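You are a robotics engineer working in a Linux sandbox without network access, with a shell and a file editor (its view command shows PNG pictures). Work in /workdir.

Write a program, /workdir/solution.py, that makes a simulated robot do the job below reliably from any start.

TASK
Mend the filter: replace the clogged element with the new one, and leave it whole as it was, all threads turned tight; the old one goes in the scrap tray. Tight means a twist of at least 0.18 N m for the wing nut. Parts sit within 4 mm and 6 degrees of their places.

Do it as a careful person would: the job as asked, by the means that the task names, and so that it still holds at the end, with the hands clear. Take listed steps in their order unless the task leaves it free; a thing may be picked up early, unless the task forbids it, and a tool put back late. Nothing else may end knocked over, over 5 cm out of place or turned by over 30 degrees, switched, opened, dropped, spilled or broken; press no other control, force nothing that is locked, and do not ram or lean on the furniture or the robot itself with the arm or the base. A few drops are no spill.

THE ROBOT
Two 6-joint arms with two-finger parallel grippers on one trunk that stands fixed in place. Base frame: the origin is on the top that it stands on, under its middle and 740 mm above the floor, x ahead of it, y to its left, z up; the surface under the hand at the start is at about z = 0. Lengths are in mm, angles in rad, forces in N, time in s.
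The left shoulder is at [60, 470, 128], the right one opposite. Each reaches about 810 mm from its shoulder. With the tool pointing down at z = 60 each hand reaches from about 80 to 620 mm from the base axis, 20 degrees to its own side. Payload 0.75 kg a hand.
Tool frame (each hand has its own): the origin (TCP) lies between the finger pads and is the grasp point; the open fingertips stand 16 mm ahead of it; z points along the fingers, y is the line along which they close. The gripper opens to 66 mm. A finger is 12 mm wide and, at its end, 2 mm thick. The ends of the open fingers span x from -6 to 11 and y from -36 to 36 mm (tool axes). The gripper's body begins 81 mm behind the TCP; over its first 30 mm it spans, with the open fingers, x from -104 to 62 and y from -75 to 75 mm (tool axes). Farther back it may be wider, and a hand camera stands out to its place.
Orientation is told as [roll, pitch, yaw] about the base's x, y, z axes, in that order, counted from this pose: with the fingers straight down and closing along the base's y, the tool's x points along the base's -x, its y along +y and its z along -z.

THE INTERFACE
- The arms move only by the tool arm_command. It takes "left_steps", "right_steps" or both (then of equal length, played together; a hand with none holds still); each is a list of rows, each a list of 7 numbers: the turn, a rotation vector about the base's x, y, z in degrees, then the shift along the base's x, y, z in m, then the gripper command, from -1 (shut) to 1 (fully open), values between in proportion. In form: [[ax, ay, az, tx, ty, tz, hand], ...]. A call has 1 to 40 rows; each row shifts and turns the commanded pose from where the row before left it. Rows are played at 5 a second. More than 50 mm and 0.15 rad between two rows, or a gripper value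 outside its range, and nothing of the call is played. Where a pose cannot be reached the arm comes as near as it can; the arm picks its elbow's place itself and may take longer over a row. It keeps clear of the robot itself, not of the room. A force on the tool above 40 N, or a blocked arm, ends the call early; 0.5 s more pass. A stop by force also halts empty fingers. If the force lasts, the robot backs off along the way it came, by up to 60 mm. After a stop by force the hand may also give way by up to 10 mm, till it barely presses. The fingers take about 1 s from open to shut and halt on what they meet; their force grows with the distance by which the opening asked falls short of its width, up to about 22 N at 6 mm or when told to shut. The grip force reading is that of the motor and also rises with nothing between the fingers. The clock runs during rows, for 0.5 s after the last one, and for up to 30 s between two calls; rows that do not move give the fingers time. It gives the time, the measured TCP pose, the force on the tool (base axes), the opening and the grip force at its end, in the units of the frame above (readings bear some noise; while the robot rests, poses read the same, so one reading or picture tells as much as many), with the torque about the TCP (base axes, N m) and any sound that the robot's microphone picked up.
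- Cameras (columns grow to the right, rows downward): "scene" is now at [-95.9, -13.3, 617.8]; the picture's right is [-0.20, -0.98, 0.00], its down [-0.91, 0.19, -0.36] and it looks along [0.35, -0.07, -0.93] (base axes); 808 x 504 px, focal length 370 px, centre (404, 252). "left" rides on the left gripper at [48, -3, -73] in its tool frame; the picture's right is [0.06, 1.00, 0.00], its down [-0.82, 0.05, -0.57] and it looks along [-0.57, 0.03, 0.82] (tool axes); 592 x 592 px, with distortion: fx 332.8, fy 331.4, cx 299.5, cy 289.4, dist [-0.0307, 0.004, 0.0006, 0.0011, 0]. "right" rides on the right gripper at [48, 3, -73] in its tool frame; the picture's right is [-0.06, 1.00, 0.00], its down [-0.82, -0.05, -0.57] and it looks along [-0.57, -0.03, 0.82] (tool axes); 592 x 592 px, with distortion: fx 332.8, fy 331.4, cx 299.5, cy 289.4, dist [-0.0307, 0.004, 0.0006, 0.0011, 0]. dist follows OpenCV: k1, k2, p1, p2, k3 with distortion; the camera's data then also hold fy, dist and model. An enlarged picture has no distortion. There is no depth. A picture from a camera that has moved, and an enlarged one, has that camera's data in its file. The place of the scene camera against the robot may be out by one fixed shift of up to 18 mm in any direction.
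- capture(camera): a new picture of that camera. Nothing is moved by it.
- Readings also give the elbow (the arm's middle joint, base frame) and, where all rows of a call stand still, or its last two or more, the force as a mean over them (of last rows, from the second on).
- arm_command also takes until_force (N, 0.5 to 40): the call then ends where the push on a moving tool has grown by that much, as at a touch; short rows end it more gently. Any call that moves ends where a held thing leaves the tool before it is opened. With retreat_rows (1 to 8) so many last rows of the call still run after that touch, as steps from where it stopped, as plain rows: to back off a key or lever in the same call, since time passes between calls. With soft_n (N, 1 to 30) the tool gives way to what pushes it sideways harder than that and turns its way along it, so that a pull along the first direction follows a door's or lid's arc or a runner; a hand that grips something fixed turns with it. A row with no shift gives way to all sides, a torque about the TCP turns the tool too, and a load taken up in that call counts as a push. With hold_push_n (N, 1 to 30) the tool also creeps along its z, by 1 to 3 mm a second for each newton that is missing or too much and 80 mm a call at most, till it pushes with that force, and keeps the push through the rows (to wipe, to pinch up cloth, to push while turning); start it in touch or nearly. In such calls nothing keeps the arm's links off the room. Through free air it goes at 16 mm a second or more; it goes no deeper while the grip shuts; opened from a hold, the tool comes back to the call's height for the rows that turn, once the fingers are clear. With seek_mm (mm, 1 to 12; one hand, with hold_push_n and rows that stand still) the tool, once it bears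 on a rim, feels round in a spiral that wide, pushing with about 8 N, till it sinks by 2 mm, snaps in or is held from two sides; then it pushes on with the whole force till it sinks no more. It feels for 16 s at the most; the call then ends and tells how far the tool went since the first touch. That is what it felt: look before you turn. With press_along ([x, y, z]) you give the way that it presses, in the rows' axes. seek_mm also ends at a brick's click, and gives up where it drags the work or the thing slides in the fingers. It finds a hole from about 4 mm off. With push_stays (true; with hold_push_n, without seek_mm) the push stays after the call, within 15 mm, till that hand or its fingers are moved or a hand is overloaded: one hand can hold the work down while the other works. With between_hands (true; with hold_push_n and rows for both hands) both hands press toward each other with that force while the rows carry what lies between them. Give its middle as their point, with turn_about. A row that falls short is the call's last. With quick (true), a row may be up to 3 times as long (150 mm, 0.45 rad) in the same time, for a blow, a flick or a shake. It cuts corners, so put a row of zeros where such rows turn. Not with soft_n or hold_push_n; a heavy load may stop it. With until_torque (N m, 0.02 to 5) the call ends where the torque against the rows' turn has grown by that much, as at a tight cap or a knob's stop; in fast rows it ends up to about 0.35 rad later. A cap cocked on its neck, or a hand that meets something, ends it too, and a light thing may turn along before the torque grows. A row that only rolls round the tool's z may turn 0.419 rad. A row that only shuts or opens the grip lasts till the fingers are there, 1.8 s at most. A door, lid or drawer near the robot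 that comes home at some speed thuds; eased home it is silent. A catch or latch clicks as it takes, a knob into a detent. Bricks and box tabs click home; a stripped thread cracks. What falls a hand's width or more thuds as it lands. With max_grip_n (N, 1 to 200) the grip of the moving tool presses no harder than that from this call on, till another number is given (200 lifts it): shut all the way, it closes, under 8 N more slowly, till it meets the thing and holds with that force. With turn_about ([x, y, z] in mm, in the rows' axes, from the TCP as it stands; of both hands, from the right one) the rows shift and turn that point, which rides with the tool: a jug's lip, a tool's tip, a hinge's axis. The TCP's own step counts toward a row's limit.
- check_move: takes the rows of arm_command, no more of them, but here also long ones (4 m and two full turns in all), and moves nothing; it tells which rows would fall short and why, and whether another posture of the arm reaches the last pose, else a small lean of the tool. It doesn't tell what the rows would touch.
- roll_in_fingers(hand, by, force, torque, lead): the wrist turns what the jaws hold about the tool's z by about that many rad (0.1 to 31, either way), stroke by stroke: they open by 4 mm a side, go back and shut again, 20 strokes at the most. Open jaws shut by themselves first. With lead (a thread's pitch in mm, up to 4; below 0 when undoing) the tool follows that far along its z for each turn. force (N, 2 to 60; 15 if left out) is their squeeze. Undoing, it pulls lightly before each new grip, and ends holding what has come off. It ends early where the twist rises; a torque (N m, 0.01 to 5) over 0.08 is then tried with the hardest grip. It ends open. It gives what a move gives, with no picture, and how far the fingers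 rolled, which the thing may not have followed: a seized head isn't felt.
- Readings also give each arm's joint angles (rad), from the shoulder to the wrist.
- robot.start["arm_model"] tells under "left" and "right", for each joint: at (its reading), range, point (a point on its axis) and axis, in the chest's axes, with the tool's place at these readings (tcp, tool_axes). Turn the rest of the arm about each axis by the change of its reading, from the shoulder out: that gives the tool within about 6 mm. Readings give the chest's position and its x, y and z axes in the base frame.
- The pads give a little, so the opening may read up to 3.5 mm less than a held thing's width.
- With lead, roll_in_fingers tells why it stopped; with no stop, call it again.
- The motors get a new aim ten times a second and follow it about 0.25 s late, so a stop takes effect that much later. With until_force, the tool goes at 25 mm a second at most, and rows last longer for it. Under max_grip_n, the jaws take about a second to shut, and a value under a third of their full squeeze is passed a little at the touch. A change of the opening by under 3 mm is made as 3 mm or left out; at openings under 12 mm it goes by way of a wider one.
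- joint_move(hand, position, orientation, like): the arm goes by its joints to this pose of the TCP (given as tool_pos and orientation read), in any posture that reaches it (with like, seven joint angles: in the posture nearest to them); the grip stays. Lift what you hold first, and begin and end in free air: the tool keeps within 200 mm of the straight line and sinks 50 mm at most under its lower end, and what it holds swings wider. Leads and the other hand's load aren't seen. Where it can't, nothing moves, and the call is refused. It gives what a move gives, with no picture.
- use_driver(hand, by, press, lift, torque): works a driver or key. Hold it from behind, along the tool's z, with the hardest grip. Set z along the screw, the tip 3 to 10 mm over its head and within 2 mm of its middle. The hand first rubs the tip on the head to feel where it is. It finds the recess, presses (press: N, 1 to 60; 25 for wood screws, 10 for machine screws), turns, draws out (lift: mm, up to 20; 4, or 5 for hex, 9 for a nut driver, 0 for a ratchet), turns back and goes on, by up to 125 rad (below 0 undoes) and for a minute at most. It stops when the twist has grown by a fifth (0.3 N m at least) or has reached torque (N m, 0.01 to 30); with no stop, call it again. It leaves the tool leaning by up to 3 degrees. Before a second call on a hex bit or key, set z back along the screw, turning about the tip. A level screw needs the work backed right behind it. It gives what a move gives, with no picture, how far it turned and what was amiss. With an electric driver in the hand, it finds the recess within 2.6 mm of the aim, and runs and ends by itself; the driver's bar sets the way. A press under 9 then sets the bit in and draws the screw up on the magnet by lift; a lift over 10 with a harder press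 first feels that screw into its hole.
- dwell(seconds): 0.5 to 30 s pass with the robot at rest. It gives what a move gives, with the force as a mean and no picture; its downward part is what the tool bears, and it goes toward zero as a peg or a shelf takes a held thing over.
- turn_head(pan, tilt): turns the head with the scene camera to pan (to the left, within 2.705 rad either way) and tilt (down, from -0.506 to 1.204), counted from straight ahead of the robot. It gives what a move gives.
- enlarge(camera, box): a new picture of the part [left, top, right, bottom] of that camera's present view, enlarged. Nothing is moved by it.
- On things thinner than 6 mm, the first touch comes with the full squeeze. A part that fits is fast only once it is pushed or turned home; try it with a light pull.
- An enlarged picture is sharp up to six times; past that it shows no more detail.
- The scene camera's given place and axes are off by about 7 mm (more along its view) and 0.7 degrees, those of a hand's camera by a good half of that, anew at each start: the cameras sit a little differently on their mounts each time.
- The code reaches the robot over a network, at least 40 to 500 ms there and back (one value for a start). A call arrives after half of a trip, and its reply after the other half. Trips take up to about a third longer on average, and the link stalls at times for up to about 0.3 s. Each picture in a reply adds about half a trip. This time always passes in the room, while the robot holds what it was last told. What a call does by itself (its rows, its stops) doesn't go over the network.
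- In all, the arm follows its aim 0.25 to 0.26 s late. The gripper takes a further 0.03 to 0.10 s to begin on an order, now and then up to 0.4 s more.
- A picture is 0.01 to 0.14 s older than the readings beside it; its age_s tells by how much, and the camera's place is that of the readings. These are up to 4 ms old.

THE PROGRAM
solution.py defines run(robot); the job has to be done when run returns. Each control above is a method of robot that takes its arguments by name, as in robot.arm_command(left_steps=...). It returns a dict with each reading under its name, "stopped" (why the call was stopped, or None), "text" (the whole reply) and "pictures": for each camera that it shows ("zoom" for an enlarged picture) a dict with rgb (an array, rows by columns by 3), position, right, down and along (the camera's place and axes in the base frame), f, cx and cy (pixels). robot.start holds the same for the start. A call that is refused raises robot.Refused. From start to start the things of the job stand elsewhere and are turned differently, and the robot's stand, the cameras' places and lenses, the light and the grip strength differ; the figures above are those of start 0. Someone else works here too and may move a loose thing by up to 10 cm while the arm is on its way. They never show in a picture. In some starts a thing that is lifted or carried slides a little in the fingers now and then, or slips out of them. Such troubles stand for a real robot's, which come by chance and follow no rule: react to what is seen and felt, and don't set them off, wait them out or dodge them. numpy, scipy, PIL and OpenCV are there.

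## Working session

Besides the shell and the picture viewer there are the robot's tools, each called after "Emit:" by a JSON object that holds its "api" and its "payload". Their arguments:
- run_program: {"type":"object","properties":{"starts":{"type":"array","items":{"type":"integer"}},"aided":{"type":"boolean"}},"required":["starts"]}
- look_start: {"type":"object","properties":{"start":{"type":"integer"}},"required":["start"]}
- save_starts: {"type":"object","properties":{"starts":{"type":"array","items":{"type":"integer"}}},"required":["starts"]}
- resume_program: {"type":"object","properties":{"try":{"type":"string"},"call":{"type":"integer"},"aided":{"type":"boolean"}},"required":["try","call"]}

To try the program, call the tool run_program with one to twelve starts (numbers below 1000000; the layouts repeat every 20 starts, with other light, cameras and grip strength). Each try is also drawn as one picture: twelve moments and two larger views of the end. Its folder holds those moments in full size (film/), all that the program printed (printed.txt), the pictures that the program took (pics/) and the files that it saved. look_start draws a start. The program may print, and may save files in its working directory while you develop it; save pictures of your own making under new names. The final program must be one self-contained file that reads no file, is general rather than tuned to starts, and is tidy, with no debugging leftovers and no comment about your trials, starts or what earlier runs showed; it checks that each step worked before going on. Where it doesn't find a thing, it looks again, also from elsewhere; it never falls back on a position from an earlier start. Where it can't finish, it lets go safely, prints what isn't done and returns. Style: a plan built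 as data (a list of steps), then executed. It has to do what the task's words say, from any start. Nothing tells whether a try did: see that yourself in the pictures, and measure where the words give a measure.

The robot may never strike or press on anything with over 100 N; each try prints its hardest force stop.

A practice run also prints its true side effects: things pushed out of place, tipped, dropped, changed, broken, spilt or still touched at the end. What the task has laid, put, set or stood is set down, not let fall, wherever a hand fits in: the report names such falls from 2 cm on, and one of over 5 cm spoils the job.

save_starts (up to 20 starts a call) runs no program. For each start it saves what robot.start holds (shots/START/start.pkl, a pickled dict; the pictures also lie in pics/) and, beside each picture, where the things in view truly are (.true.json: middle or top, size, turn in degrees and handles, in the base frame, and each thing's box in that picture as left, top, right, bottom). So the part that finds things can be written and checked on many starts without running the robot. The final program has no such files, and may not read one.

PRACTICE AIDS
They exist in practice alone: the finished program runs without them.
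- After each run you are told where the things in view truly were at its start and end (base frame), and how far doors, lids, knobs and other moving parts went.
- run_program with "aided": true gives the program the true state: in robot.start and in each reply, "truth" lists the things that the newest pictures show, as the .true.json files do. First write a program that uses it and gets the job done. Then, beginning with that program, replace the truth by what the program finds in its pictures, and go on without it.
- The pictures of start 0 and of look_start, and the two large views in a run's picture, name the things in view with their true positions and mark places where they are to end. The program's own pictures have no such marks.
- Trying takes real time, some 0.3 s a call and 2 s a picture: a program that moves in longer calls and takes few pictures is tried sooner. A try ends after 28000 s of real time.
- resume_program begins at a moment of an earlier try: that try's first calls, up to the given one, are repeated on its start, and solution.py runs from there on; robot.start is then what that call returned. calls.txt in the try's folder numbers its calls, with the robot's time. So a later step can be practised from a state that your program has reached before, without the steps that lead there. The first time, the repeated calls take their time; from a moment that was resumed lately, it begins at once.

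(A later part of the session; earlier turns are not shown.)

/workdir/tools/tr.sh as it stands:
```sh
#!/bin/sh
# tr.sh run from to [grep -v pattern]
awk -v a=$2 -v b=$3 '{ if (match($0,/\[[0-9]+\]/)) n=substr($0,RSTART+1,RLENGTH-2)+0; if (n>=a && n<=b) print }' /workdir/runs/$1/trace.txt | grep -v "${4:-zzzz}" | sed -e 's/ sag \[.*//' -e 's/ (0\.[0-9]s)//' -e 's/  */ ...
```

Emit:
{"api": "run_program", "payload": {"starts": [100,102,104,105,106,108,110,111,113,114,117,119], "aided": true}}

```text
start 100: the program ran to its end; ended at 2769 s after 2266 calls; force stops 0; side effects: none; picture: runs/029_start100/film.png
truly, at the start (base frame, mm): new element middle [42.0, -318.0, 33.0], turned 135.0 degrees; filter cover middle [150.0, -100.0, 110.0], turned -90.0 degrees; wing nut middle [150.0, -100.0, 156.0], turned -90.0 degrees; scrap tray top [150.0, 170.0, 4.0], turned -90.0 degrees; diesel filter leaflet middle [363.0, -208.0, 133.0], turned -81.0 degrees; spray can middle [460.0, 460.0, 100.0], turned -90.0 degrees; fuel filter box middle [470.0, -555.0, 45.0], turned -93.0 degrees; fuel filter box middle [460.0, -650.0, 45.0], turned -85.0 degrees
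truly, at the end (base frame, mm): filter cover middle [150.0, -99.0, 110.0], turned -91.0 degrees; wing nut middle [83.0, -67.0, 9.0], turned -52.0 degrees; clogged element middle [149.0, 169.0, 37.0], turned -178.0 degrees; spray can middle [460.0, 460.0, 100.0], turned -90.0 degrees; diesel filter leaflet middle [372.0, -209.0, 133.0], turned -83.0 degrees; fuel filter box middle [470.0, -555.0, 45.0], turned -93.0 degrees; scrap tray middle [150.0, 170.0, 15.0], turned -90.0 degrees; fuel filter box middle [460.0, -650.0, 45.0], turned -85.0 degrees
[155] ! DROP wing nut from [ 36.5 -63.1 157.9]
[157]   the wing nut has slipped out of the fingers
[228] ! DROP cover from [ 111.3 -330.8  209.2]
[230]   the cover has slipped out of the fingers
[329] ! DROP spring from [ -36.6 -118.5  155.9]
[331]   the spring has slipped out of the fingers
[360] ! DROP clogged element from [ 43.8 167.6 107.3]
[362]   the clogged element has slipped out of the fingers
[440] ! DROP new element from [  -7.3 -238.1  102.9]
[442]   the new element has slipped out of the fingers
[496]   the hand met something on its way
[501]   the hand met something on its way
[575]   the cover is not where it was
[668]   the cover is not where it was
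[748]   the cover is not to be seen
[851]   the hand met something on its way
[878]   the cover lies otherwise than thought
[891]   the cover is not where it was
[987]   the cover is not where it was
[1145] ! way_out wing nut [ 63.8 -65.3   9. ] None None
[1145]   the wing nut is out of reach
[1273] ! way_out wing nut [ 67.3 -66.7   9. ] None None
[1273]   the wing nut is out of reach
[1396] ! way_out wing nut [ 63.  -62.9   9. ] None None
[1396]   the wing nut is out of reach
[1520] ! way_out wing nut [ 59.9 -61.4   9. ] None None
[1520]   the wing nut is out of reach
[1643] ! way_out wing nut [ 67.1 -66.6   9. ] None None
[1643]   the wing nut is out of reach
[1765] ! way_out wing nut [ 60.1 -62.5   9. ] None None
[1765]   the wing nut is out of reach
[1889] ! way_out wing nut [ 72.7 -66.8   9. ] None None
[1889]   the wing nut is out of reach
[2014] ! way_out wing nut [ 67.3 -66.7   9. ] None None
[2014]   the wing nut is out of reach
[2139] ! way_out wing nut [ 60.1 -52.8   9. ] None None
[2139]   the wing nut is out of reach
[2265] ! way_out wing nut [ 59.5 -62.    9. ] None None
[2265]   the wing nut is out of reach
[2265] Not done: put the wing nut on; tighten the wing nut; take the hands clear
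[2266] END calls 2266 sim 2769.3 real 3337 cpu 718

start 102: the program ran to its end; ended at 956 s after 643 calls; force stops 0; side effects: none; picture: runs/029_start102/film.png
truly, at the start (base frame, mm): new element middle [194.0, -181.0, 33.0], turned -36.0 degrees; filter cover middle [250.0, 100.0, 110.0], turned -90.0 degrees; wing nut middle [250.0, 100.0, 156.0], turned -90.0 degrees; scrap tray top [250.0, 370.0, 4.0], turned -90.0 degrees; scrap tray middle [250.0, 370.0, 15.0], turned -90.0 degrees; fuel filter box middle [560.0, -450.0, 45.0], turned -85.0 degrees; diesel filter leaflet middle [452.0, 42.0, 133.0], turned -80.0 degrees; fuel filter box middle [570.0, -355.0, 45.0], turned -93.0 degrees
truly, at the end (base frame, mm): filter cover middle [251.0, 100.0, 110.0], turned -90.0 degrees; wing nut middle [250.0, 100.0, 156.0], turned -72.0 degrees; clogged element middle [251.0, 371.0, 37.0], turned -59.0 degrees; scrap tray top [250.0, 370.0, 4.0], turned -90.0 degrees; scrap tray middle [250.0, 370.0, 15.0], turned -90.0 degrees
[135] ! DROP wing nut from [103.  146.9 179.4]
[137]   the wing nut has slipped out of the fingers
[181] ! DROP spring from [181.6 103.4 186.2]
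[183]   the spring has slipped out of the fingers
[233] ! DROP new element from [236.5  -0.8 111.1]
[235]   the new element has slipped out of the fingers
[298]   the fingers do not get down beside the spring
[308]   the fingers do not get down beside the spring
[318]   the fingers do not get down beside the spring
[638] ! twist_home True M 0.53 friction 0.12
[643] Done: the filter is mended.
[643] END calls 643 sim 955.8 real 940 cpu 40

start 104: the program ran to its end; ended at 1840 s after 1324 calls; force stops 0; side effects: df clogged was dropped, not set down; picture: runs/029_start104/film.png
truly, at the start (base frame, mm): new element middle [105.0, -48.0, 33.0], turned 96.0 degrees; filter cover middle [250.0, 0.0, 110.0], turned -90.0 degrees; wing nut middle [250.0, 0.0, 156.0], turned -90.0 degrees; scrap tray top [250.0, 270.0, 4.0], turned -90.0 degrees; scrap tray middle [250.0, 270.0, 15.0], turned -90.0 degrees; fuel filter box middle [570.0, -455.0, 45.0], turned -93.0 degrees; fuel filter box middle [560.0, -550.0, 45.0], turned -85.0 degrees; diesel filter leaflet middle [468.0, -83.0, 133.0], turned -102.0 degrees
truly, at the end (base frame, mm): new element middle [250.0, 1.0, 73.0], turned 110.0 degrees; filter cover middle [250.0, 0.0, 110.0], turned 177.0 degrees; wing nut middle [250.0, 0.0, 156.0], turned -72.0 degrees; clogged element middle [270.0, 297.0, 32.0], turned 28.0 degrees; scrap tray top [250.0, 270.0, 4.0], turned -90.0 degrees; scrap tray middle [250.0, 270.0, 15.0], turned -90.0 degrees
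[166] ! DROP cover from [  7.6 123.3 113.4]
[168]   the cover has slipped out of the fingers
[215] ! DROP clogged element from [207.4 227.1 202.7]
[217]   the clogged element has slipped out of the fingers
[306]   the clogged element is not where it was
[388]   the clogged element is not to be seen
[476]   the clogged element is not where it was
[555]   the clogged element is not to be seen
[640]   the clogged element is not where it was
[730]   the clogged element is not to be seen
[813] ! way_out clogged element [228.2 642.1  27.5] ('left', array([289.1, 677.3,  19.2]), 42, 30) [-65.  -37.5   0. ]
[816]   the clogged element is not where it was
[901]   the clogged element is not to be seen
[1100]   the hand met something on its way
[1319] ! twist_home True M 0.53 friction 0.10
[1324] Done: the filter is mended.
[1324] END calls 1324 sim 1839.7 real 1833 cpu 148

start 105: the program ran to its end; ended at 1715 s after 1238 calls; force stops 0; side effects: none; picture: runs/029_start105/film.png
truly, at the start (base frame, mm): new element middle [166.0, -89.0, 33.0], turned -88.0 degrees; filter cover middle [250.0, 0.0, 110.0], turned -90.0 degrees; wing nut middle [250.0, 0.0, 156.0], turned -90.0 degrees; scrap tray top [250.0, 270.0, 4.0], turned -90.0 degrees; diesel filter leaflet middle [415.0, -36.0, 133.0], turned -88.0 degrees; scrap tray middle [250.0, 270.0, 15.0], turned -90.0 degrees
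truly, at the end (base frame, mm): new element middle [251.0, 1.0, 73.0], turned -28.0 degrees; hold-down spring middle [251.0, -1.0, 114.0], turned -90.0 degrees; filter cover middle [250.0, 0.0, 110.0], turned -166.0 degrees; wing nut middle [70.0, 24.0, 12.0], turned 51.0 degrees; clogged element middle [251.0, 268.0, 37.0], turned -74.0 degrees; scrap tray top [250.0, 270.0, 4.0], turned -90.0 degrees; scrap tray middle [250.0, 270.0, 15.0], turned -90.0 degrees
[156] ! DROP wing nut from [ 61.2   9.5 194.7]
[158]   the wing nut has slipped out of the fingers
[270]   the wing nut is not to be seen
[379]   the wing nut is not to be seen
[489]   the wing nut is not to be seen
[597]   the wing nut is not to be seen
[659] ! DROP cover from [ 43.3  17.6 122.4]
[661]   the cover has slipped out of the fingers
[791] ! DROP clogged element from [165.7 169.5 117.8]
[793]   the clogged element has slipped out of the fingers
[1037]   the cover did not come down on its place
[1049]   the cover lies otherwise than thought
[1127]   the hand met something on its way
[1133]   the hand met something on its way
[1139]   the hand met something on its way
[1145]   the hand met something on its way
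[1151]   the hand met something on its way
[1157]   the hand met something on its way
[1157] ! way_out wing nut [ 45.7 -28.6  12. ] ('right', array([ 37. , -63.1,  22. ]), 28, -30) [37.5 65.   0. ]
[1218]   the hand met something on its way
[1223]   the hand met something on its way
[1231]   the fingers do not get down beside the wing nut
[1236]   the hand met something on its way
[1236] Not done: put the wing nut on; tighten the wing nut; take the hands clear
[1238] END calls 1238 sim 1715.1 real 2033 cpu 306

start 106: the program ran to its end; ended at 844 s after 619 calls; force stops 0; side effects: none; picture: runs/029_start106/film.png
truly, at the start (base frame, mm): new element middle [357.0, -138.0, 33.0], turned 122.0 degrees; filter cover middle [250.0, 50.0, 110.0], turned -90.0 degrees; wing nut middle [250.0, 50.0, 156.0], turned -90.0 degrees; scrap tray top [250.0, 320.0, 4.0], turned -90.0 degrees; scrap tray middle [250.0, 320.0, 15.0], turned -90.0 degrees; diesel filter leaflet middle [514.0, 73.0, 133.0], turned -89.0 degrees; fuel filter box middle [560.0, -500.0, 45.0], turned -85.0 degrees; fuel filter box middle [570.0, -405.0, 45.0], turned -93.0 degrees
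truly, at the end (base frame, mm): 
[208] ! DROP clogged element from [222.9 233.8 181.8]
[210]   the clogged element has slipped out of the fingers
[614] ! twist_home True M 0.57 friction 0.12
[619] Done: the filter is mended.
[619] END calls 619 sim 843.5 real 861 cpu 37

start 108: the program ran to its end; ended at 1367 s after 1094 calls; force stops 0; side effects: df nut on the floor; picture: runs/029_start108/film.png
truly, at the start (base frame, mm): new element middle [324.0, -44.0, 33.0], turned 72.0 degrees; filter cover middle [300.0, 100.0, 110.0], turned -90.0 degrees; wing nut middle [300.0, 100.0, 156.0], turned -90.0 degrees; scrap tray top [300.0, 370.0, 4.0], turned -90.0 degrees; scrap tray middle [300.0, 370.0, 15.0], turned -90.0 degrees; fuel filter box middle [610.0, -450.0, 45.0], turned -85.0 degrees; fuel filter box middle [620.0, -355.0, 45.0], turned -93.0 degrees
truly, at the end (base frame, mm): new element middle [324.0, -44.0, 33.0], turned 72.0 degrees; filter cover middle [300.0, 100.0, 110.0], turned -90.0 degrees; scrap tray top [300.0, 370.0, 4.0], turned -90.0 degrees; scrap tray middle [300.0, 370.0, 15.0], turned -90.0 degrees
[136] ! DROP wing nut from [118.  130.8 194.3]
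[138]   the wing nut has slipped out of the fingers
[247]   the wing nut is not to be seen
[352]   the wing nut is not to be seen
[460]   the wing nut is not to be seen
[565]   the wing nut is not to be seen
[672]   the wing nut is not to be seen
[776]   the wing nut is not to be seen
[882]   the wing nut is not to be seen
[988]   the wing nut is not to be seen
[1093]   the wing nut is not to be seen
[1093] Not done: unscrew the wing nut; take the cover off; take the spring off; put the clogged element in the scrap tray; fit the new element; put the spring back; put the cover back; put the wing nut on; tighten the wing nut; take the hands clear
[1094] END calls 1094 sim 1367.4 real 1809 cpu 395

start 110: the program ran to its end; ended at 939 s after 561 calls; force stops 0; side effects: none; picture: runs/029_start110/film.png
truly, at the start (base frame, mm): new element middle [274.0, -215.0, 33.0], turned 24.0 degrees; filter cover middle [250.0, -50.0, 110.0], turned -90.0 degrees; wing nut middle [250.0, -50.0, 156.0], turned -90.0 degrees; scrap tray top [250.0, 220.0, 4.0], turned -90.0 degrees; diesel filter leaflet middle [464.0, 16.0, 133.0], turned -86.0 degrees; spray can middle [560.0, 510.0, 100.0], turned -90.0 degrees; scrap tray middle [250.0, 220.0, 15.0], turned -90.0 degrees
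truly, at the end (base frame, mm): filter cover middle [250.0, -50.0, 110.0], turned -72.0 degrees; wing nut middle [250.0, -50.0, 156.0], turned 93.0 degrees; clogged element middle [254.0, 221.0, 37.0], turned -75.0 degrees; scrap tray top [250.0, 220.0, 4.0], turned -90.0 degrees; scrap tray middle [250.0, 220.0, 15.0], turned -90.0 degrees
[144] ! DROP wing nut from [ 80.2  -8.4 162.3]
[146]   the wing nut has slipped out of the fingers
[169] ! DROP cover from [168.6 -75.3 119.8]
[171]   the cover has slipped out of the fingers
[192] ! DROP spring from [ 154.1 -120.8  110.3]
[194]   the spring has slipped out of the fingers
[248] ! DROP new element from [ 199.6 -140.9  124.8]
[250]   the new element has slipped out of the fingers
[270]   the new element has slipped out of the fingers
[556] ! twist_home True M 0.52 friction 0.12
[561] Done: the filter is mended.
[561] END calls 561 sim 939.0 real 935 cpu 38

start 111: the program ran to its end; ended at 864 s after 517 calls; force stops 0; side effects: none; picture: runs/029_start111/film.png
truly, at the start (base frame, mm): new element middle [105.0, -238.0, 33.0], turned 90.0 degrees; filter cover middle [200.0, 0.0, 110.0], turned -90.0 degrees; wing nut middle [200.0, 0.0, 156.0], turned -90.0 degrees; scrap tray top [200.0, 270.0, 4.0], turned -90.0 degrees; diesel filter leaflet middle [454.0, -115.0, 133.0], turned -92.0 degrees; scrap tray middle [200.0, 270.0, 15.0], turned -90.0 degrees
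truly, at the end (base frame, mm): new element middle [200.0, 1.0, 73.0], turned 75.0 degrees; hold-down spring middle [201.0, -1.0, 114.0], turned -91.0 degrees; filter cover middle [15.0, 235.0, 40.0], turned 0.0 degrees; wing nut middle [239.0, -186.0, 12.0], turned 121.0 degrees; clogged element middle [199.0, 269.0, 37.0], turned 175.0 degrees; scrap tray top [200.0, 270.0, 4.0], turned -90.0 degrees; scrap tray middle [200.0, 270.0, 15.0], turned -90.0 degrees; spray can middle [510.0, 560.0, 100.0], turned -90.0 degrees; fuel filter box middle [520.0, -455.0, 45.0], turned -93.0 degrees; fuel filter box middle [510.0, -550.0, 45.0], turned -85.0 degrees
[167] ! DROP cover from [  8.7 -32.9 191.7]
[169]   the cover has slipped out of the fingers
[220] ! DROP clogged element from [118.3 224.1 106.2]
[222]   the clogged element has slipped out of the fingers
[261]   the fingers do not get down beside the clogged element
[402]   the cover lies otherwise than thought
[404]   the cover lies otherwise than thought
[406]   the cover lies otherwise than thought
[408]   the cover lies otherwise than thought
[410]   the cover lies otherwise than thought
[412]   the cover lies otherwise than thought
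[440]   the cover is not where it was
[489]   the hand met something on its way
[502]   the fingers do not get down beside the cover
[515]   the fingers do not get down beside the cover
[515] Not done: put the cover back; put the wing nut on; tighten the wing nut; take the hands clear
[517] END calls 517 sim 863.9 real 836 cpu 43

start 113: the program ran to its end; ended at 2129 s after 1342 calls; force stops 0; side effects: none; picture: runs/029_start113/film.png
truly, at the start (base frame, mm): new element middle [160.0, -169.0, 33.0], turned -84.0 degrees; filter cover middle [300.0, -100.0, 110.0], turned -90.0 degrees; wing nut middle [300.0, -100.0, 156.0], turned -90.0 degrees; scrap tray top [300.0, 170.0, 4.0], turned -90.0 degrees; diesel filter leaflet middle [524.0, -84.0, 133.0], turned -101.0 degrees; spray can middle [610.0, 460.0, 100.0], turned -90.0 degrees; scrap tray middle [300.0, 170.0, 15.0], turned -90.0 degrees
truly, at the end (base frame, mm): 
[158] ! DROP wing nut from [ 307.3 -227.    96.4]
[160]   the wing nut has slipped out of the fingers
[284] ! DROP cover from [ 276.7 -145.6  120. ]
[286]   the cover has slipped out of the fingers
[404] ! DROP new element from [ 165.9 -214.4  194.9]
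[406]   the new element has slipped out of the fingers
[531]   the hand met something on its way
[532]   the cover has slipped out of the fingers
[637]   the cover is not where it was
[739]   the cover is not where it was
[827]   the cover is not to be seen
[924]   the cover is not where it was
[1058]   the cover is not where it was
[1157]   the cover is not where it was
[1241]   the cover is not to be seen
[1341]   the cover is not where it was
[1341] Not done: put the cover back; put the wing nut on; tighten the wing nut; take the hands clear
[1342] END calls 1342 sim 2128.7 real 2067 cpu 270

start 114: the program ran to its end; ended at 1214 s after 680 calls; force stops 0; side effects: none; picture: runs/029_start114/film.png
truly, at the start (base frame, mm): new element middle [266.0, -226.0, 33.0], turned 0.0 degrees; filter cover middle [350.0, -50.0, 110.0], turned -90.0 degrees; wing nut middle [350.0, -50.0, 156.0], turned -90.0 degrees; scrap tray top [350.0, 220.0, 4.0], turned -90.0 degrees; scrap tray middle [350.0, 220.0, 15.0], turned -90.0 degrees; diesel filter leaflet middle [593.0, 45.0, 133.0], turned -87.0 degrees
truly, at the end (base frame, mm): filter cover middle [351.0, -50.0, 110.0], turned -89.0 degrees; wing nut middle [350.0, -50.0, 156.0], turned 33.0 degrees; clogged element middle [351.0, 217.0, 37.0], turned -59.0 degrees; scrap tray top [350.0, 220.0, 4.0], turned -90.0 degrees; scrap tray middle [350.0, 220.0, 15.0], turned -90.0 degrees
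[256] ! DROP new element from [ 408.2 -105.4  198.4]
[258]   the new element has slipped out of the fingers
[337]   the new element lies otherwise than thought
[675] ! twist_home True M 0.61 friction 0.11
[680] Done: the filter is mended.
[680] END calls 680 sim 1213.3 real 1192 cpu 44

start 117: the program ran to its end; ended at 1296 s after 896 calls; force stops 0; side effects: df clogged was dropped, not set down; picture: runs/029_start117/film.png
truly, at the start (base frame, mm): new element middle [122.0, -128.0, 33.0], turned -46.0 degrees; filter cover middle [200.0, 0.0, 110.0], turned -90.0 degrees; wing nut middle [200.0, 0.0, 156.0], turned -90.0 degrees; scrap tray top [200.0, 270.0, 4.0], turned -90.0 degrees; diesel filter leaflet middle [416.0, -118.0, 133.0], turned -90.0 degrees; scrap tray middle [200.0, 270.0, 15.0], turned -90.0 degrees
truly, at the end (base frame, mm): new element middle [200.0, 0.0, 73.0], turned -30.0 degrees; hold-down spring middle [200.0, -1.0, 114.0], turned 158.0 degrees; filter cover middle [200.0, 0.0, 110.0], turned -108.0 degrees; wing nut middle [200.0, 0.0, 156.0], turned -119.0 degrees; clogged element middle [187.0, 271.0, 32.0], turned 175.0 degrees; scrap tray middle [200.0, 270.0, 15.0], turned -90.0 degrees; spray can middle [510.0, 560.0, 100.0], turned -90.0 degrees; fuel filter box middle [520.0, -455.0, 45.0], turned -93.0 degrees
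[164] ! DROP wing nut from [ 245.  -202.6  217. ]
[166]   the wing nut has slipped out of the fingers
[252] ! DROP spring from [ 17.1 -92.9  96. ]
[254]   the spring has slipped out of the fingers
[279] ! DROP clogged element from [205.  363.3 136.1]
[281]   the clogged element has slipped out of the fingers
[367]   the clogged element is not where it was
[461]   the clogged element is not where it was
[597]   the fingers do not get down beside the spring
[604]   the fingers do not get down beside the spring
[609]   the hand met something on its way
[686]   the hand met something on its way
[691]   the hand met something on its way
[696]   the hand met something on its way
[891] ! twist_home True M 0.57 friction 0.12
[896] Done: the filter is mended.
[896] END calls 896 sim 1295.6 real 1342 cpu 95

start 119: the program ran to its end; ended at 942 s after 618 calls; force stops 0; side effects: none; picture: runs/029_start119/film.png
truly, at the start (base frame, mm): new element middle [154.0, -323.0, 33.0], turned -74.0 degrees; filter cover middle [200.0, 0.0, 110.0], turned -90.0 degrees; wing nut middle [200.0, 0.0, 156.0], turned -90.0 degrees; scrap tray top [200.0, 270.0, 4.0], turned -90.0 degrees; diesel filter leaflet middle [455.0, -123.0, 133.0], turned -90.0 degrees; scrap tray middle [200.0, 270.0, 15.0], turned -90.0 degrees; fuel filter box middle [520.0, -455.0, 45.0], turned -93.0 degrees
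truly, at the end (base frame, mm): new element middle [154.0, -323.0, 33.0], turned -74.0 degrees; hold-down spring middle [121.0, 127.0, 8.0], turned -88.0 degrees; filter cover middle [34.0, -314.0, 34.0], turned 162.0 degrees; wing nut middle [270.0, 184.0, 12.0], turned 16.0 degrees; clogged element middle [2.0, 344.0, 27.0], turned -109.0 degrees; scrap tray top [200.0, 270.0, 4.0], turned -90.0 degrees; scrap tray middle [200.0, 270.0, 15.0], turned -90.0 degrees; spray can middle [510.0, 560.0, 100.0], turned -90.0 degrees; fuel filter box middle [520.0, -455.0, 45.0], turned -93.0 degrees; fuel filter box middle [510.0, -550.0, 45.0], turned -85.0 degrees
[146] ! DROP wing nut from [ 79.9 140.2 103.8]
[148]   the wing nut has slipped out of the fingers
[171] ! DROP cover from [  65.  -205.3  224.6]
[173]   the cover has slipped out of the fingers
[230] ! DROP clogged element from [106.6 290.  101.3]
[232]   the clogged element has slipped out of the fingers
[342]   the hand met something on its way
[349]   the hand met something on its way
[356]   the hand met something on its way
[360] ! way_out clogged element [ 14.4 326.7  27.5] ('left', array([ 68.6, 295.4,  23.9]), 14, -30) [-65.   37.5   0. ]
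[483]   the hand met something on its way
[492]   the hand met something on its way
[500]   the hand met something on its way
[503] ! way_out clogged element [-36.9 348.4  27.5] ('left', array([-97.8, 364.7,  19.2]), 42, 165) [ 72.4 -19.4   0. ]
[506]   the hand met something on its way
[510] ! way_out clogged element [-38.1 349.1  27.5] ('left', array([  8.7, 302.3,  22. ]), 28, -45) [-53.  53.   0.]
[514]   the clogged element is not where it was
[617]   the clogged element is not where it was
[617] Not done: put the clogged element in the scrap tray; fit the new element; put the spring back; put the cover back; put the wing nut on; tighten the wing nut; take the hands clear
[618] END calls 618 sim 942.2 real 994 cpu 87
```

```bash
cd /workdir && for d in runs/0*; do if [ -f $d/printed.txt ] && ! grep -q "DROP" $d/printed.txt; then n=$(grep -c "slipped" $d/printed.txt); r=$(grep -c "^\(\[[0-9]*\] \)\?Done" $d/printed.txt); echo "$(basename $d) $n $r $(grep slipped $d/printed.txt | sed 's/ has slipped.*//; s/  */ /g' | tr '\n' ';')"; fi; done > /tmp/slips.txt; wc -l /tmp/slips.txt; awk '$2>0' /tmp/slips.txt; echo; awk '{r=substr($1,1,3); n[r]++; d[r]+=$3} END {for (k in n) print k, n[k], d[k]}' /tmp/slips.txt | sort | tr '\n' ';'
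```

```text
129 /tmp/slips.txt
015_start7 1 0 [154] the spring;
017_start10 1 1 [133] the cover;
017_start12 1 0 [335] the wing nut;
017_start19 1 0 [103] the wing nut;
017_start9 1 0 [107] the wing nut;
019_start2 1 1 [134] the cover;
019_start4 1 0 [151] the cover;
023_start38 1 1 [100] the wing nut;
023_start39 1 1 [177] the spring;
024_start45 2 1 [353] the wing nut;[447] the wing nut;
024_start52 1 1 [137] the wing nut;
025_start56 2 1  the wing nut; the wing nut;
025_start61 1 1  the cover;
025_start62 1 1  the new element;
026_start56 1 1 [174] the wing nut;
026_start69 1 1 [147] the cover;
027_start77 1 1 [337] the cover;
028_start76 1 1 [342] the cover;

002 1 0;003 1 0;004 1 0;005 1 0;006 1 0;007 2 0;008 2 0;009 1 0;010 1 0;011 3 0;012 1 0;013 1 0;014 12 0;015 1 0;016 1 0;017 12 5;018 2 0;019 12 9;020 1 0;023 12 11;024 12 12;025 12 12;026 12 12;027 12 11;028 12 12;
```

```bash
cd /workdir && W=200 sh tools/tr.sh 029_start111 395 517 'search_table\|see_load' | head -90
```

```text
 [396] 618s ease_to True miss [ 1. -1.2 2. ] l at [192.7 3.6 121.7] yaw -75 J6 -0.00 o 28.0 F [ 0.6 -2.4 9.6] M [0.16, 0.01, 0.04] load [192.6 2.6 104. ] [-0.1 0.2] off [-9.7 1.6 -2.7]
 [397] 621s opening l at [192.7 3.5 121.7] yaw -75 J6 -0.00 o 66.0 F [ 1.1 -3.1 0.3] M [0.05, 0.05, 0.01] load [192.6 2.5 104. ] [-0.1 0.2] off [-9.7 1.6 -2.7]
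 [399] 623s pin share 0.93 moved [-0.2 0. -0.7] at [191.4 3.9 -0.7] tilt [-0. -0.] yaw 0 
 [399] 623s sight spring share 0.90 moved [ 1.1 -1.1 -0.9] at [192.7 2.8 105.1] tilt [-0.2 -0.3] yaw 0 
put the cover back
=== STEP 8 at call 399, t=622.7
 route cover [ 148.5 -136.2 68. ] tilt 180 yaw -2 None ('right', np.float64(-36.0), 118)
 [400] 630s cross miss [-4.9 1.5 7.6] l at [195.7 435.4 355.6] yaw -45 J6 -0.50 o 66.0 F [-1.1 -1.4 -4.4] M [-0.04, -0.06, 0.06] off [-9.5 1.6 -2. ]
 [401] 637s cross miss [-1. 3. 0.7] r at [ 115.1 -150.1 123.7] yaw 117 J6 -0.39 o 66.0 F [0. 0. 1.3] M [-0.11, 0.02, 0.06] off [-9.4 7.3 -1.2]
 [402] 637s sight cover share 0.60 moved [4.8 0.4 5.6] at [ 151.1 -136.9 73.5] tilt [3.8 2. ] yaw -2 TRUE[168] [145.0, -141.0] z[-11.0, 86.0] yaw153.0 tilt161
 [402] 637s sight cover share 0.37 moved [-0.6 -0.7 5.1] at [ 152.5 -135.3 5.5] tilt [-7.8 -2.7] yaw -1 TRUE[168] [145.0, -141.0] z[-11.0, 86.0] yaw153.0 tilt161
 [402] 637s sight cover share 0.24 moved [-4. -1.8 4.5] at [ 177.2 -147.5 43.4] tilt 90 yaw 164 TRUE[168] [145.0, -141.0] z[-11.0, 86.0] yaw153.0 tilt161
 [402] 637s sight cover share 0.64 moved [15.3 2.5 7.7] at [ 145.2 -138.2 71.8] tilt 146 yaw 14 TRUE[168] [145.0, -141.0] z[-11.0, 86.0] yaw153.0 tilt161
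 [402] 637s sight cover share 0.60 moved [4.8 0.4 5.6] at [ 151.1 -136.9 73.5] tilt [3.8 2. ] yaw -2 TRUE[168] [145.0, -141.0] z[-11.0, 86.0] yaw153.0 tilt161
 the cover lies otherwise than thought
 route cover [ 148.5 -137.3 60. ] tilt 135 yaw 14 None ('right', np.float64(9.0), 14)
 [403] 644s cross miss [ 0.2 -1.7 2.5] r at [ 137.8 -179.4 145.1] yaw 14 J6 1.29 o 66.0 F [1. 5.1 1.5] M [-0.08, -0.03, 0.1] off [-9.4 7.3 -1.2]
 [404] 644s sight cover share 0.28 moved [-13.1 -5.8 -0.3] at [ 134.9 -141.2 59.6] tilt 135 yaw 10 TRUE[168] [145.0, -141.0] z[-11.0, 86.0] yaw153.0 tilt161
 [404] 644s sight cover share 0.21 moved [-9.1 -4.4 -0.7] at [ 163.5 -135.8 -0.7] tilt [-1.4 -0. ] yaw 0 TRUE[168] [145.0, -141.0] z[-11.0, 86.0] yaw153.0 tilt161
 [404] 644s sight cover share 0.24 moved [-9.2 11.3 -6.2] at [ 141.4 -146.6 33.2] tilt 91 yaw 51 TRUE[168] [145.0, -141.0] z[-11.0, 86.0] yaw153.0 tilt161
 [404] 644s sight cover share 0.29 moved [-13. -5.8 -0.4] at [ 134.8 -141.1 59.4] tilt 134 yaw 10 TRUE[168] [145.0, -141.0] z[-11.0, 86.0] yaw153.0 tilt161
 [404] 644s sight cover share 0.73 moved [-24.7 -7. 1.4] at [ 147.1 -139.1 69.4] tilt [-0. 1.2] yaw 8 TRUE[168] [145.0, -141.0] z[-11.0, 86.0] yaw153.0 tilt161
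 the cover lies otherwise than thought
 route cover [ 147.8 -138.6 68. ] tilt 180 yaw 8 None ('right', np.float64(-35.999999146226344), 128)
 [405] 652s cross miss [ 0.3 0.5 -2. ] r at [ 119.3 -160.6 121. ] yaw 128 J6 -0.51 o 66.0 F [0.5 0.3 2.9] M [-0.1, 0.09, -0.01] off [-9.4 7.3 -1.2]
 [406] 652s sight cover share 0.59 moved [4.6 2.8 4.6] at [ 150.4 -137.3 72.5] tilt [3.4 2.5] yaw 6 TRUE[168] [145.0, -141.0] z[-11.0, 86.0] yaw153.0 tilt161
 [406] 652s sight cover share 0.43 moved [4. 2.2 4.1] at [ 159.9 -131.7 5.4] tilt [-13.7 -8. ] yaw 0 TRUE[168] [145.0, -141.0] z[-11.0, 86.0] yaw153.0 tilt161
 [406] 652s sight cover share 0.18 moved [ 0.3 7.6 -11.5] at [ 123.8 -107.2 27.7] tilt 90 yaw -44 TRUE[168] [145.0, -141.0] z[-11.0, 86.0] yaw153.0 tilt161
 [406] 652s sight cover share 0.63 moved [13.7 7.8 6.1] at [ 145.3 -140.1 70.4] tilt 147 yaw 30 TRUE[168] [145.0, -141.0] z[-11.0, 86.0] yaw153.0 tilt161
 [406] 652s sight cover share 0.59 moved [4.6 2.8 4.6] at [ 150.4 -137.3 72.5] tilt [3.4 2.5] yaw -2 TRUE[168] [145.0, -141.0] z[-11.0, 86.0] yaw153.0 tilt161
 the cover lies otherwise than thought
 route cover [ 148. -138.5 60. ] tilt 135 yaw 30 None ('right', np.float64(9.0), 30)
 [407] 660s cross miss [ 1. -2.2 1. ] r at [ 149.2 -182.5 143.6] yaw 30 J6 0.97 o 66.0 F [1.2 4.6 0.2] M [-0.09, 0.06, 0.02] off [-9.4 7.3 -1.2]
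 [408] 660s sight cover share 0.31 moved [-11.2 -7.9 -2. ] at [ 136.6 -144.7 58.5] tilt 136 yaw 27 TRUE[168] [145.0, -141.0] z[-11.0, 86.0] yaw153.0 tilt161
 [408] 660s sight cover share 0.21 moved [-7.7 -5.7 -1.8] at [ 161. -132.3 -1.8] tilt [0.3 0. ] yaw 0 TRUE[168] [145.0, -141.0] z[-11.0, 86.0] yaw153.0 tilt161
 [408] 660s sight cover share 0.26 moved [-5.4 -4. -0.9] at [ 133.3 -146.2 39.7] tilt 93 yaw 27 TRUE[168] [145.0, -141.0] z[-11.0, 86.0] yaw153.0 tilt161
 [408] 660s sight cover share 0.36 moved [-20.7 -0.8 2.9] at [ 145.3 -153.1 60.9] tilt 131 yaw 84 TRUE[168] [145.0, -141.0] z[-11.0, 86.0] yaw153.0 tilt161
 [408] 660s sight cover share 0.72 moved [-21.9 -12.2 1.5] at [ 147.1 -139.6 69.5] tilt [-0.4 1.4] yaw -2 TRUE[168] [145.0, -141.0] z[-11.0, 86.0] yaw153.0 tilt161
 the cover lies otherwise than thought
 route cover [ 147.6 -138.9 68. ] tilt 180 yaw -2 None ('right', np.float64(-36.0), 118)
 [409] 668s cross miss [-0.4 -0.5 -1.6] r at [ 115. -156.6 121.4] yaw 118 J6 -0.39 o 66.0 F [-0.1 -0.6 1.6] M [-0.1, -0.01, 0.06] off [-9.4 7.3 -1.2]
 [410] 668s sight cover share 0.61 moved [5.8 3. 5.2] at [ 151.1 -137.2 73.1] tilt [3.9 2.1] yaw -2 TRUE[168] [145.0, -141.0] z[-11.0, 86.0] yaw153.0 tilt161
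 [410] 668s sight cover share 0.37 moved [-2. 0.1 4.5] at [ 148.2 -137.4 4.6] tilt [-4.2 -2.4] yaw 2 TRUE[168] [145.0, -141.0] z[-11.0, 86.0] yaw153.0 tilt161
 [410] 668s sight cover share 0.26 moved [ 2.6 7.7 -15.8] at [ 134.2 -101.3 20.9] tilt 86 yaw -62 TRUE[168] [145.0, -141.0] z[-11.0, 86.0] yaw153.0 tilt161
 [410] 668s sight cover share 0.68 moved [15.6 6.7 7. ] at [ 146.1 -139.1 71.5] tilt 147 yaw 22 TRUE[168] [145.0, -141.0] z[-11.0, 86.0] yaw153.0 tilt161
 [410] 668s sight cover share 0.61 moved [5.8 3. 5.2] at [ 151.1 -137.2 73.1] tilt [3.9 2.1] yaw -2 TRUE[168] [145.0, -141.0] z[-11.0, 86.0] yaw153.0 tilt161
 the cover lies otherwise than thought
 route cover [ 149.6 -137.6 60. ] tilt 135 yaw 22 None ('right', np.float64(9.0), 22)
 [411] 676s cross miss [-0.6 -1.5 3.1] r at [ 143.8 -180.7 145.7] yaw 22 J6 1.12 o 66.0 F [1.8 5.4 1.3] M [-0.12, -0.03, 0.11] off [-9.4 7.3 -1.2]
 [412] 676s sight cover share 0.31 moved [-13.7 -7.3 -0.8] at [ 135.6 -143.2 59.5] tilt 136 yaw 19 TRUE[168] [145.0, -141.0] z[-11.0, 86.0] yaw153.0 tilt161
 [412] 676s sight cover share 0.20 moved [-10.5 -5.7 -0.7] at [ 161.7 -134.2 -0.7] tilt [-0.5 -0.2] yaw 4 TRUE[168] [145.0, -141.0] z[-11.0, 86.0] yaw153.0 tilt161
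 [412] 676s sight cover share 0.24 moved [-7.9 -4.5 -0.3] at [ 132. -144.6 40.8] tilt 93 yaw 20 TRUE[168] [145.0, -141.0] z[-11.0, 86.0] yaw153.0 tilt161
 [412] 676s sight cover share 0.27 moved [-12.4 -6.6 -13.2] at [ 139.4 -141.8 49.4] tilt 142 yaw 18 TRUE[168] [145.0, -141.0] z[-11.0, 86.0] yaw153.0 tilt161
 [412] 676s sight cover share 0.74 moved [-24.9 -10.2 1.5] at [ 147.1 -139.5 69.5] tilt [-0.2 1.3] yaw -5 TRUE[168] [145.0, -141.0] z[-11.0, 86.0] yaw153.0 tilt161
 the cover lies otherwise than thought
 route cover [ 147.7 -138.9 68. ] tilt 180 yaw -5 None ('left', np.float64(-36.0), 130)
 [413] 681s cross miss [ 0.8 -1. 1.1] r at [ 201.5 -426.2 349.9] yaw 45 J6 -0.42 o 66.0 F [-1.8 -0.2 -4.8] M [-0.02, -0.09, -0.1] off [-9.4 7.3 -1.2]
 [415] 691s cross miss [ 0.3 1.1 -8. ] l at [ 120. -161.2 115. ] yaw 130 J6 -2.27 o 66.0 F [ 1. 6.7 -0.1] M [-0.05, -0.04, -0.06] off [-9.5 1.6 -2. ]
 [416] 691s sight cover share 0.58 moved [-0.8 -2.1 -0.1] at [ 148.2 -140.2 67.9] tilt [-2.1 -1.2] yaw -4 TRUE[168] [145.0, -141.0] z[-11.0, 86.0] yaw153.0 tilt161
 [416] 691s sight cover share 0.42 moved [-1.4 -2.6 -2.2] at [ 151. -138. -1.7] tilt [-7.9 -6. ] yaw 1 TRUE[168] [145.0, -141.0] z[-11.0, 86.0] yaw153.0 tilt161
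 [416] 691s sight cover share 0.25 moved [-4. 5.5 4.4] at [ 167.5 -157.7 44.1] tilt 91 yaw 134 TRUE[168] [145.0, -141.0] z[-11.0, 86.0] yaw153.0 tilt161
 [416] 691s sight cover share 0.35 moved [ 3.8 -6.8 -1. ] at [ 149.6 -121.7 58.9] tilt 135 yaw -84 TRUE[168] [145.0, -141.0] z[-11.0, 86.0] yaw153.0 tilt161
 [416] 691s sight cover share 0.58 moved [-0.8 -2.1 -0.1] at [ 148.2 -140.2 67.9] tilt [-2.1 -1.2] yaw 3 TRUE[168] [145.0, -141.0] z[-11.0, 86.0] yaw153.0 tilt161
 [417] 694s settle miss [-1.9 -0.2 -2.1] l at [ 118.3 -163.8 91.9] yaw 130 J6 -2.22 o 66.0 F [ 0.2 -0.5 2.2] M [0.13, -0.01, 0.01] off [-9.5 1.6 -2. ]
 [418] 694s sight cover share 0.58 moved [ 0. -0.5 -1. ] at [ 149.5 -139.9 67. ] tilt [-2. -1.4] yaw 3 TRUE[168] [145.0, -141.0] z[-11.0, 86.0] yaw153.0 tilt161
 [421] 699s ease_to True miss [ 1. -0.2 -1.4] l at [ 122.2 -163.7 68.6] yaw 130 J6 -2.18 o 66.0 F [-0.3 -1.8 2.4] M [0.12, 0.0, -0.04] off [-9.5 1.6 -2. ]
 [424] 702s settle miss [-0.3 0.5 -1.3] l at [ 120.9 -163. 68.7] yaw 130 J6 -2.18 o 66.0 F [ 0.3 -12.3 -0.9] M [-0.04, 0.03, 0.05] off [-9.5 1.6 -2. ]
 [425] 702s sight cover share 0.58 moved [-0.1 -0.1 -1.6] at [ 150.3 -139.3 66.4] tilt [-1.8 -1.4] yaw 3 TRUE[168] [145.0, -141.0] z[-11.0, 86.0] yaw153.0 tilt161
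 [425] 702s settle miss [-0.9 0. -1.3] l at [ 120.9 -163. 68.7] yaw 130 J6 -2.18 o 66.0 F [ 0.3 -12.3 -0.9] M [-0.04, 0.03, 0.05] off [-9.5 1.6 -2. ]
 [427] 706s opening l at [ 120.5 -162.6 67.8] yaw 130 J6 -2.18 o 6.4 F [-0.7 0.1 -0.1] M [-0.09, 0.0, -0.06] off [-9.5 1.6 -2. ]
 landing {'onward': True} (array([ 20., 140., 0.]), 54, -45)
 [431] 719s cross miss [-5.6 -0.1 0.3] l at [ 16.9 190. 120.7] yaw -45 J6 2.15 o 6.4 F [-0.9 -0.9 0.8] M [0.16, -0.09, 0.1] load [ -9.6 163.9 119.8] [ 40.6 -40.5] off [-9.5 1.6 -2. ]
 [433] 722s settle miss [-1.7 -0.8 1.9] l at [ 20.7 189.3 56.3] yaw -45 J6 2.45 o 6.4 F [-2.4 0.2 0.2] M [0.08, -0.08, 0.05] load [ -5.7 163.1 55.4] [ 40.7 -40.3] off [-9.5 1.6 -2. ]
 [434] STOP row 7 (left hand): UF | [] [31.0, 185.0, 49.7] [-0.9, -1.2, -1.4] [-0.19, -0.04, 0.05]
 [435] STOP row 3 (left hand): UF | [] [29.9, 182.7, 49.2] [0.2, -1.5, -1.3] [-0.26, -0.02, 0.05]
 [435] 725s touch_down True l at [ 20.4 184.3 47.2] yaw -45 J6 2.53 o 6.2 F [ 0.2 -1.5 -1.3] M [-0.26, -0.02, 0.05] load [ -6.2 158.3 46.9] [ 40.5 -40.6] off [-9.5 1.6 -2. ]
 [436] 727s opening l at [ 19.6 184.7 46. ] yaw -45 J6 2.52 o 65.6 F [ 0.4 -0.4 -0.7] M [0.05, -0.07, -0.02] load [ -7.1 158.8 45.4] [ 40.2 -40.8] off [-9.5 1.6 -2. ]
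 route cover [83.4 66.9 39. ] tilt 90 yaw 134 None ('left', -44, 134)
 [439] 739s cross miss [ 3.2 -1.7 0.8] l at [ 42.2 111.2 133.8] yaw 134 J6 -1.42 o 65.6 F [ 1.4 4.5 -1.4] M [-0.07, -0.02, 0.04] off [-9.5 1.6 -2. ]
 [440] 739s sight cover share 0.15 moved [-12. -1.9 5.8] at [71.3 64.8 45.6] tilt 91 yaw 134 TRUE[440] [19.0, 126.0] z[-3.0, 83.0] yaw-136.0 tilt90
 [440] 739s sight cover share 0.05 moved [-10.1 -8. 1. ] at [50.3 83.1 1. ] tilt [-1.1 0.5] yaw 4 TRUE[440] [19.0, 126.0] z[-3.0, 83.0] yaw-136.0 tilt90
 [440] 739s sight cover share 0.15 moved [-12.1 -2. 4.6] at [71. 64.7 42.5] tilt 88 yaw 133 TRUE[440] [19.0, 126.0] z[-3.0, 83.0] yaw-136.0 tilt90
 [440] 739s sight cover share 0.05 moved [-12.1 27.8 -3.6] at [ 35.2 139.6 56.4] tilt 135 yaw -58 TRUE[440] [19.0, 126.0] z[-3.0, 83.0] yaw-136.0 tilt90
 [440] 739s sight cover share 0.04 moved [-13.2 -11.9 5.4] at [46.9 77.7 73.4] tilt [-0.4 2.9] yaw -2 TRUE[440] [19.0, 126.0] z[-3.0, 83.0] yaw-136.0 tilt90
 the cover is not where it was
 [441] 748s cross miss [-0.6 2.5 0.5] l at [200. 436.4 348.5] yaw -45 J6 -0.51 o 65.6 F [-2.5 -1.3 -4.2] M [0.01, -0.11, 0.1] off [-9.5 1.6 -2. ]
 [443] 748s search_stud cover share 0.78 moved [-0.2 -0.4 0. ] at [191.6 3.8 0. ] tilt [-0.2 -0.3] yaw 0 TRUE[443] [19.0, 126.0] z[-3.0, 83.0] yaw-136.0 tilt90
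 [443] 748s search_stud cover share 0.03 moved [-1.2 -0. 0.7] at [190.5 3.8 76.7] tilt [-0.1 -0. ] yaw -2 TRUE[443] [19.0, 126.0] z[-3.0, 83.0] yaw-136.0 tilt90
 route cover [-10.2 151. 39. ] tilt 90 yaw -46 None None
 route cover [-10.2 151. 39. ] tilt 90 yaw -46 None ('left', 0, -46)
```

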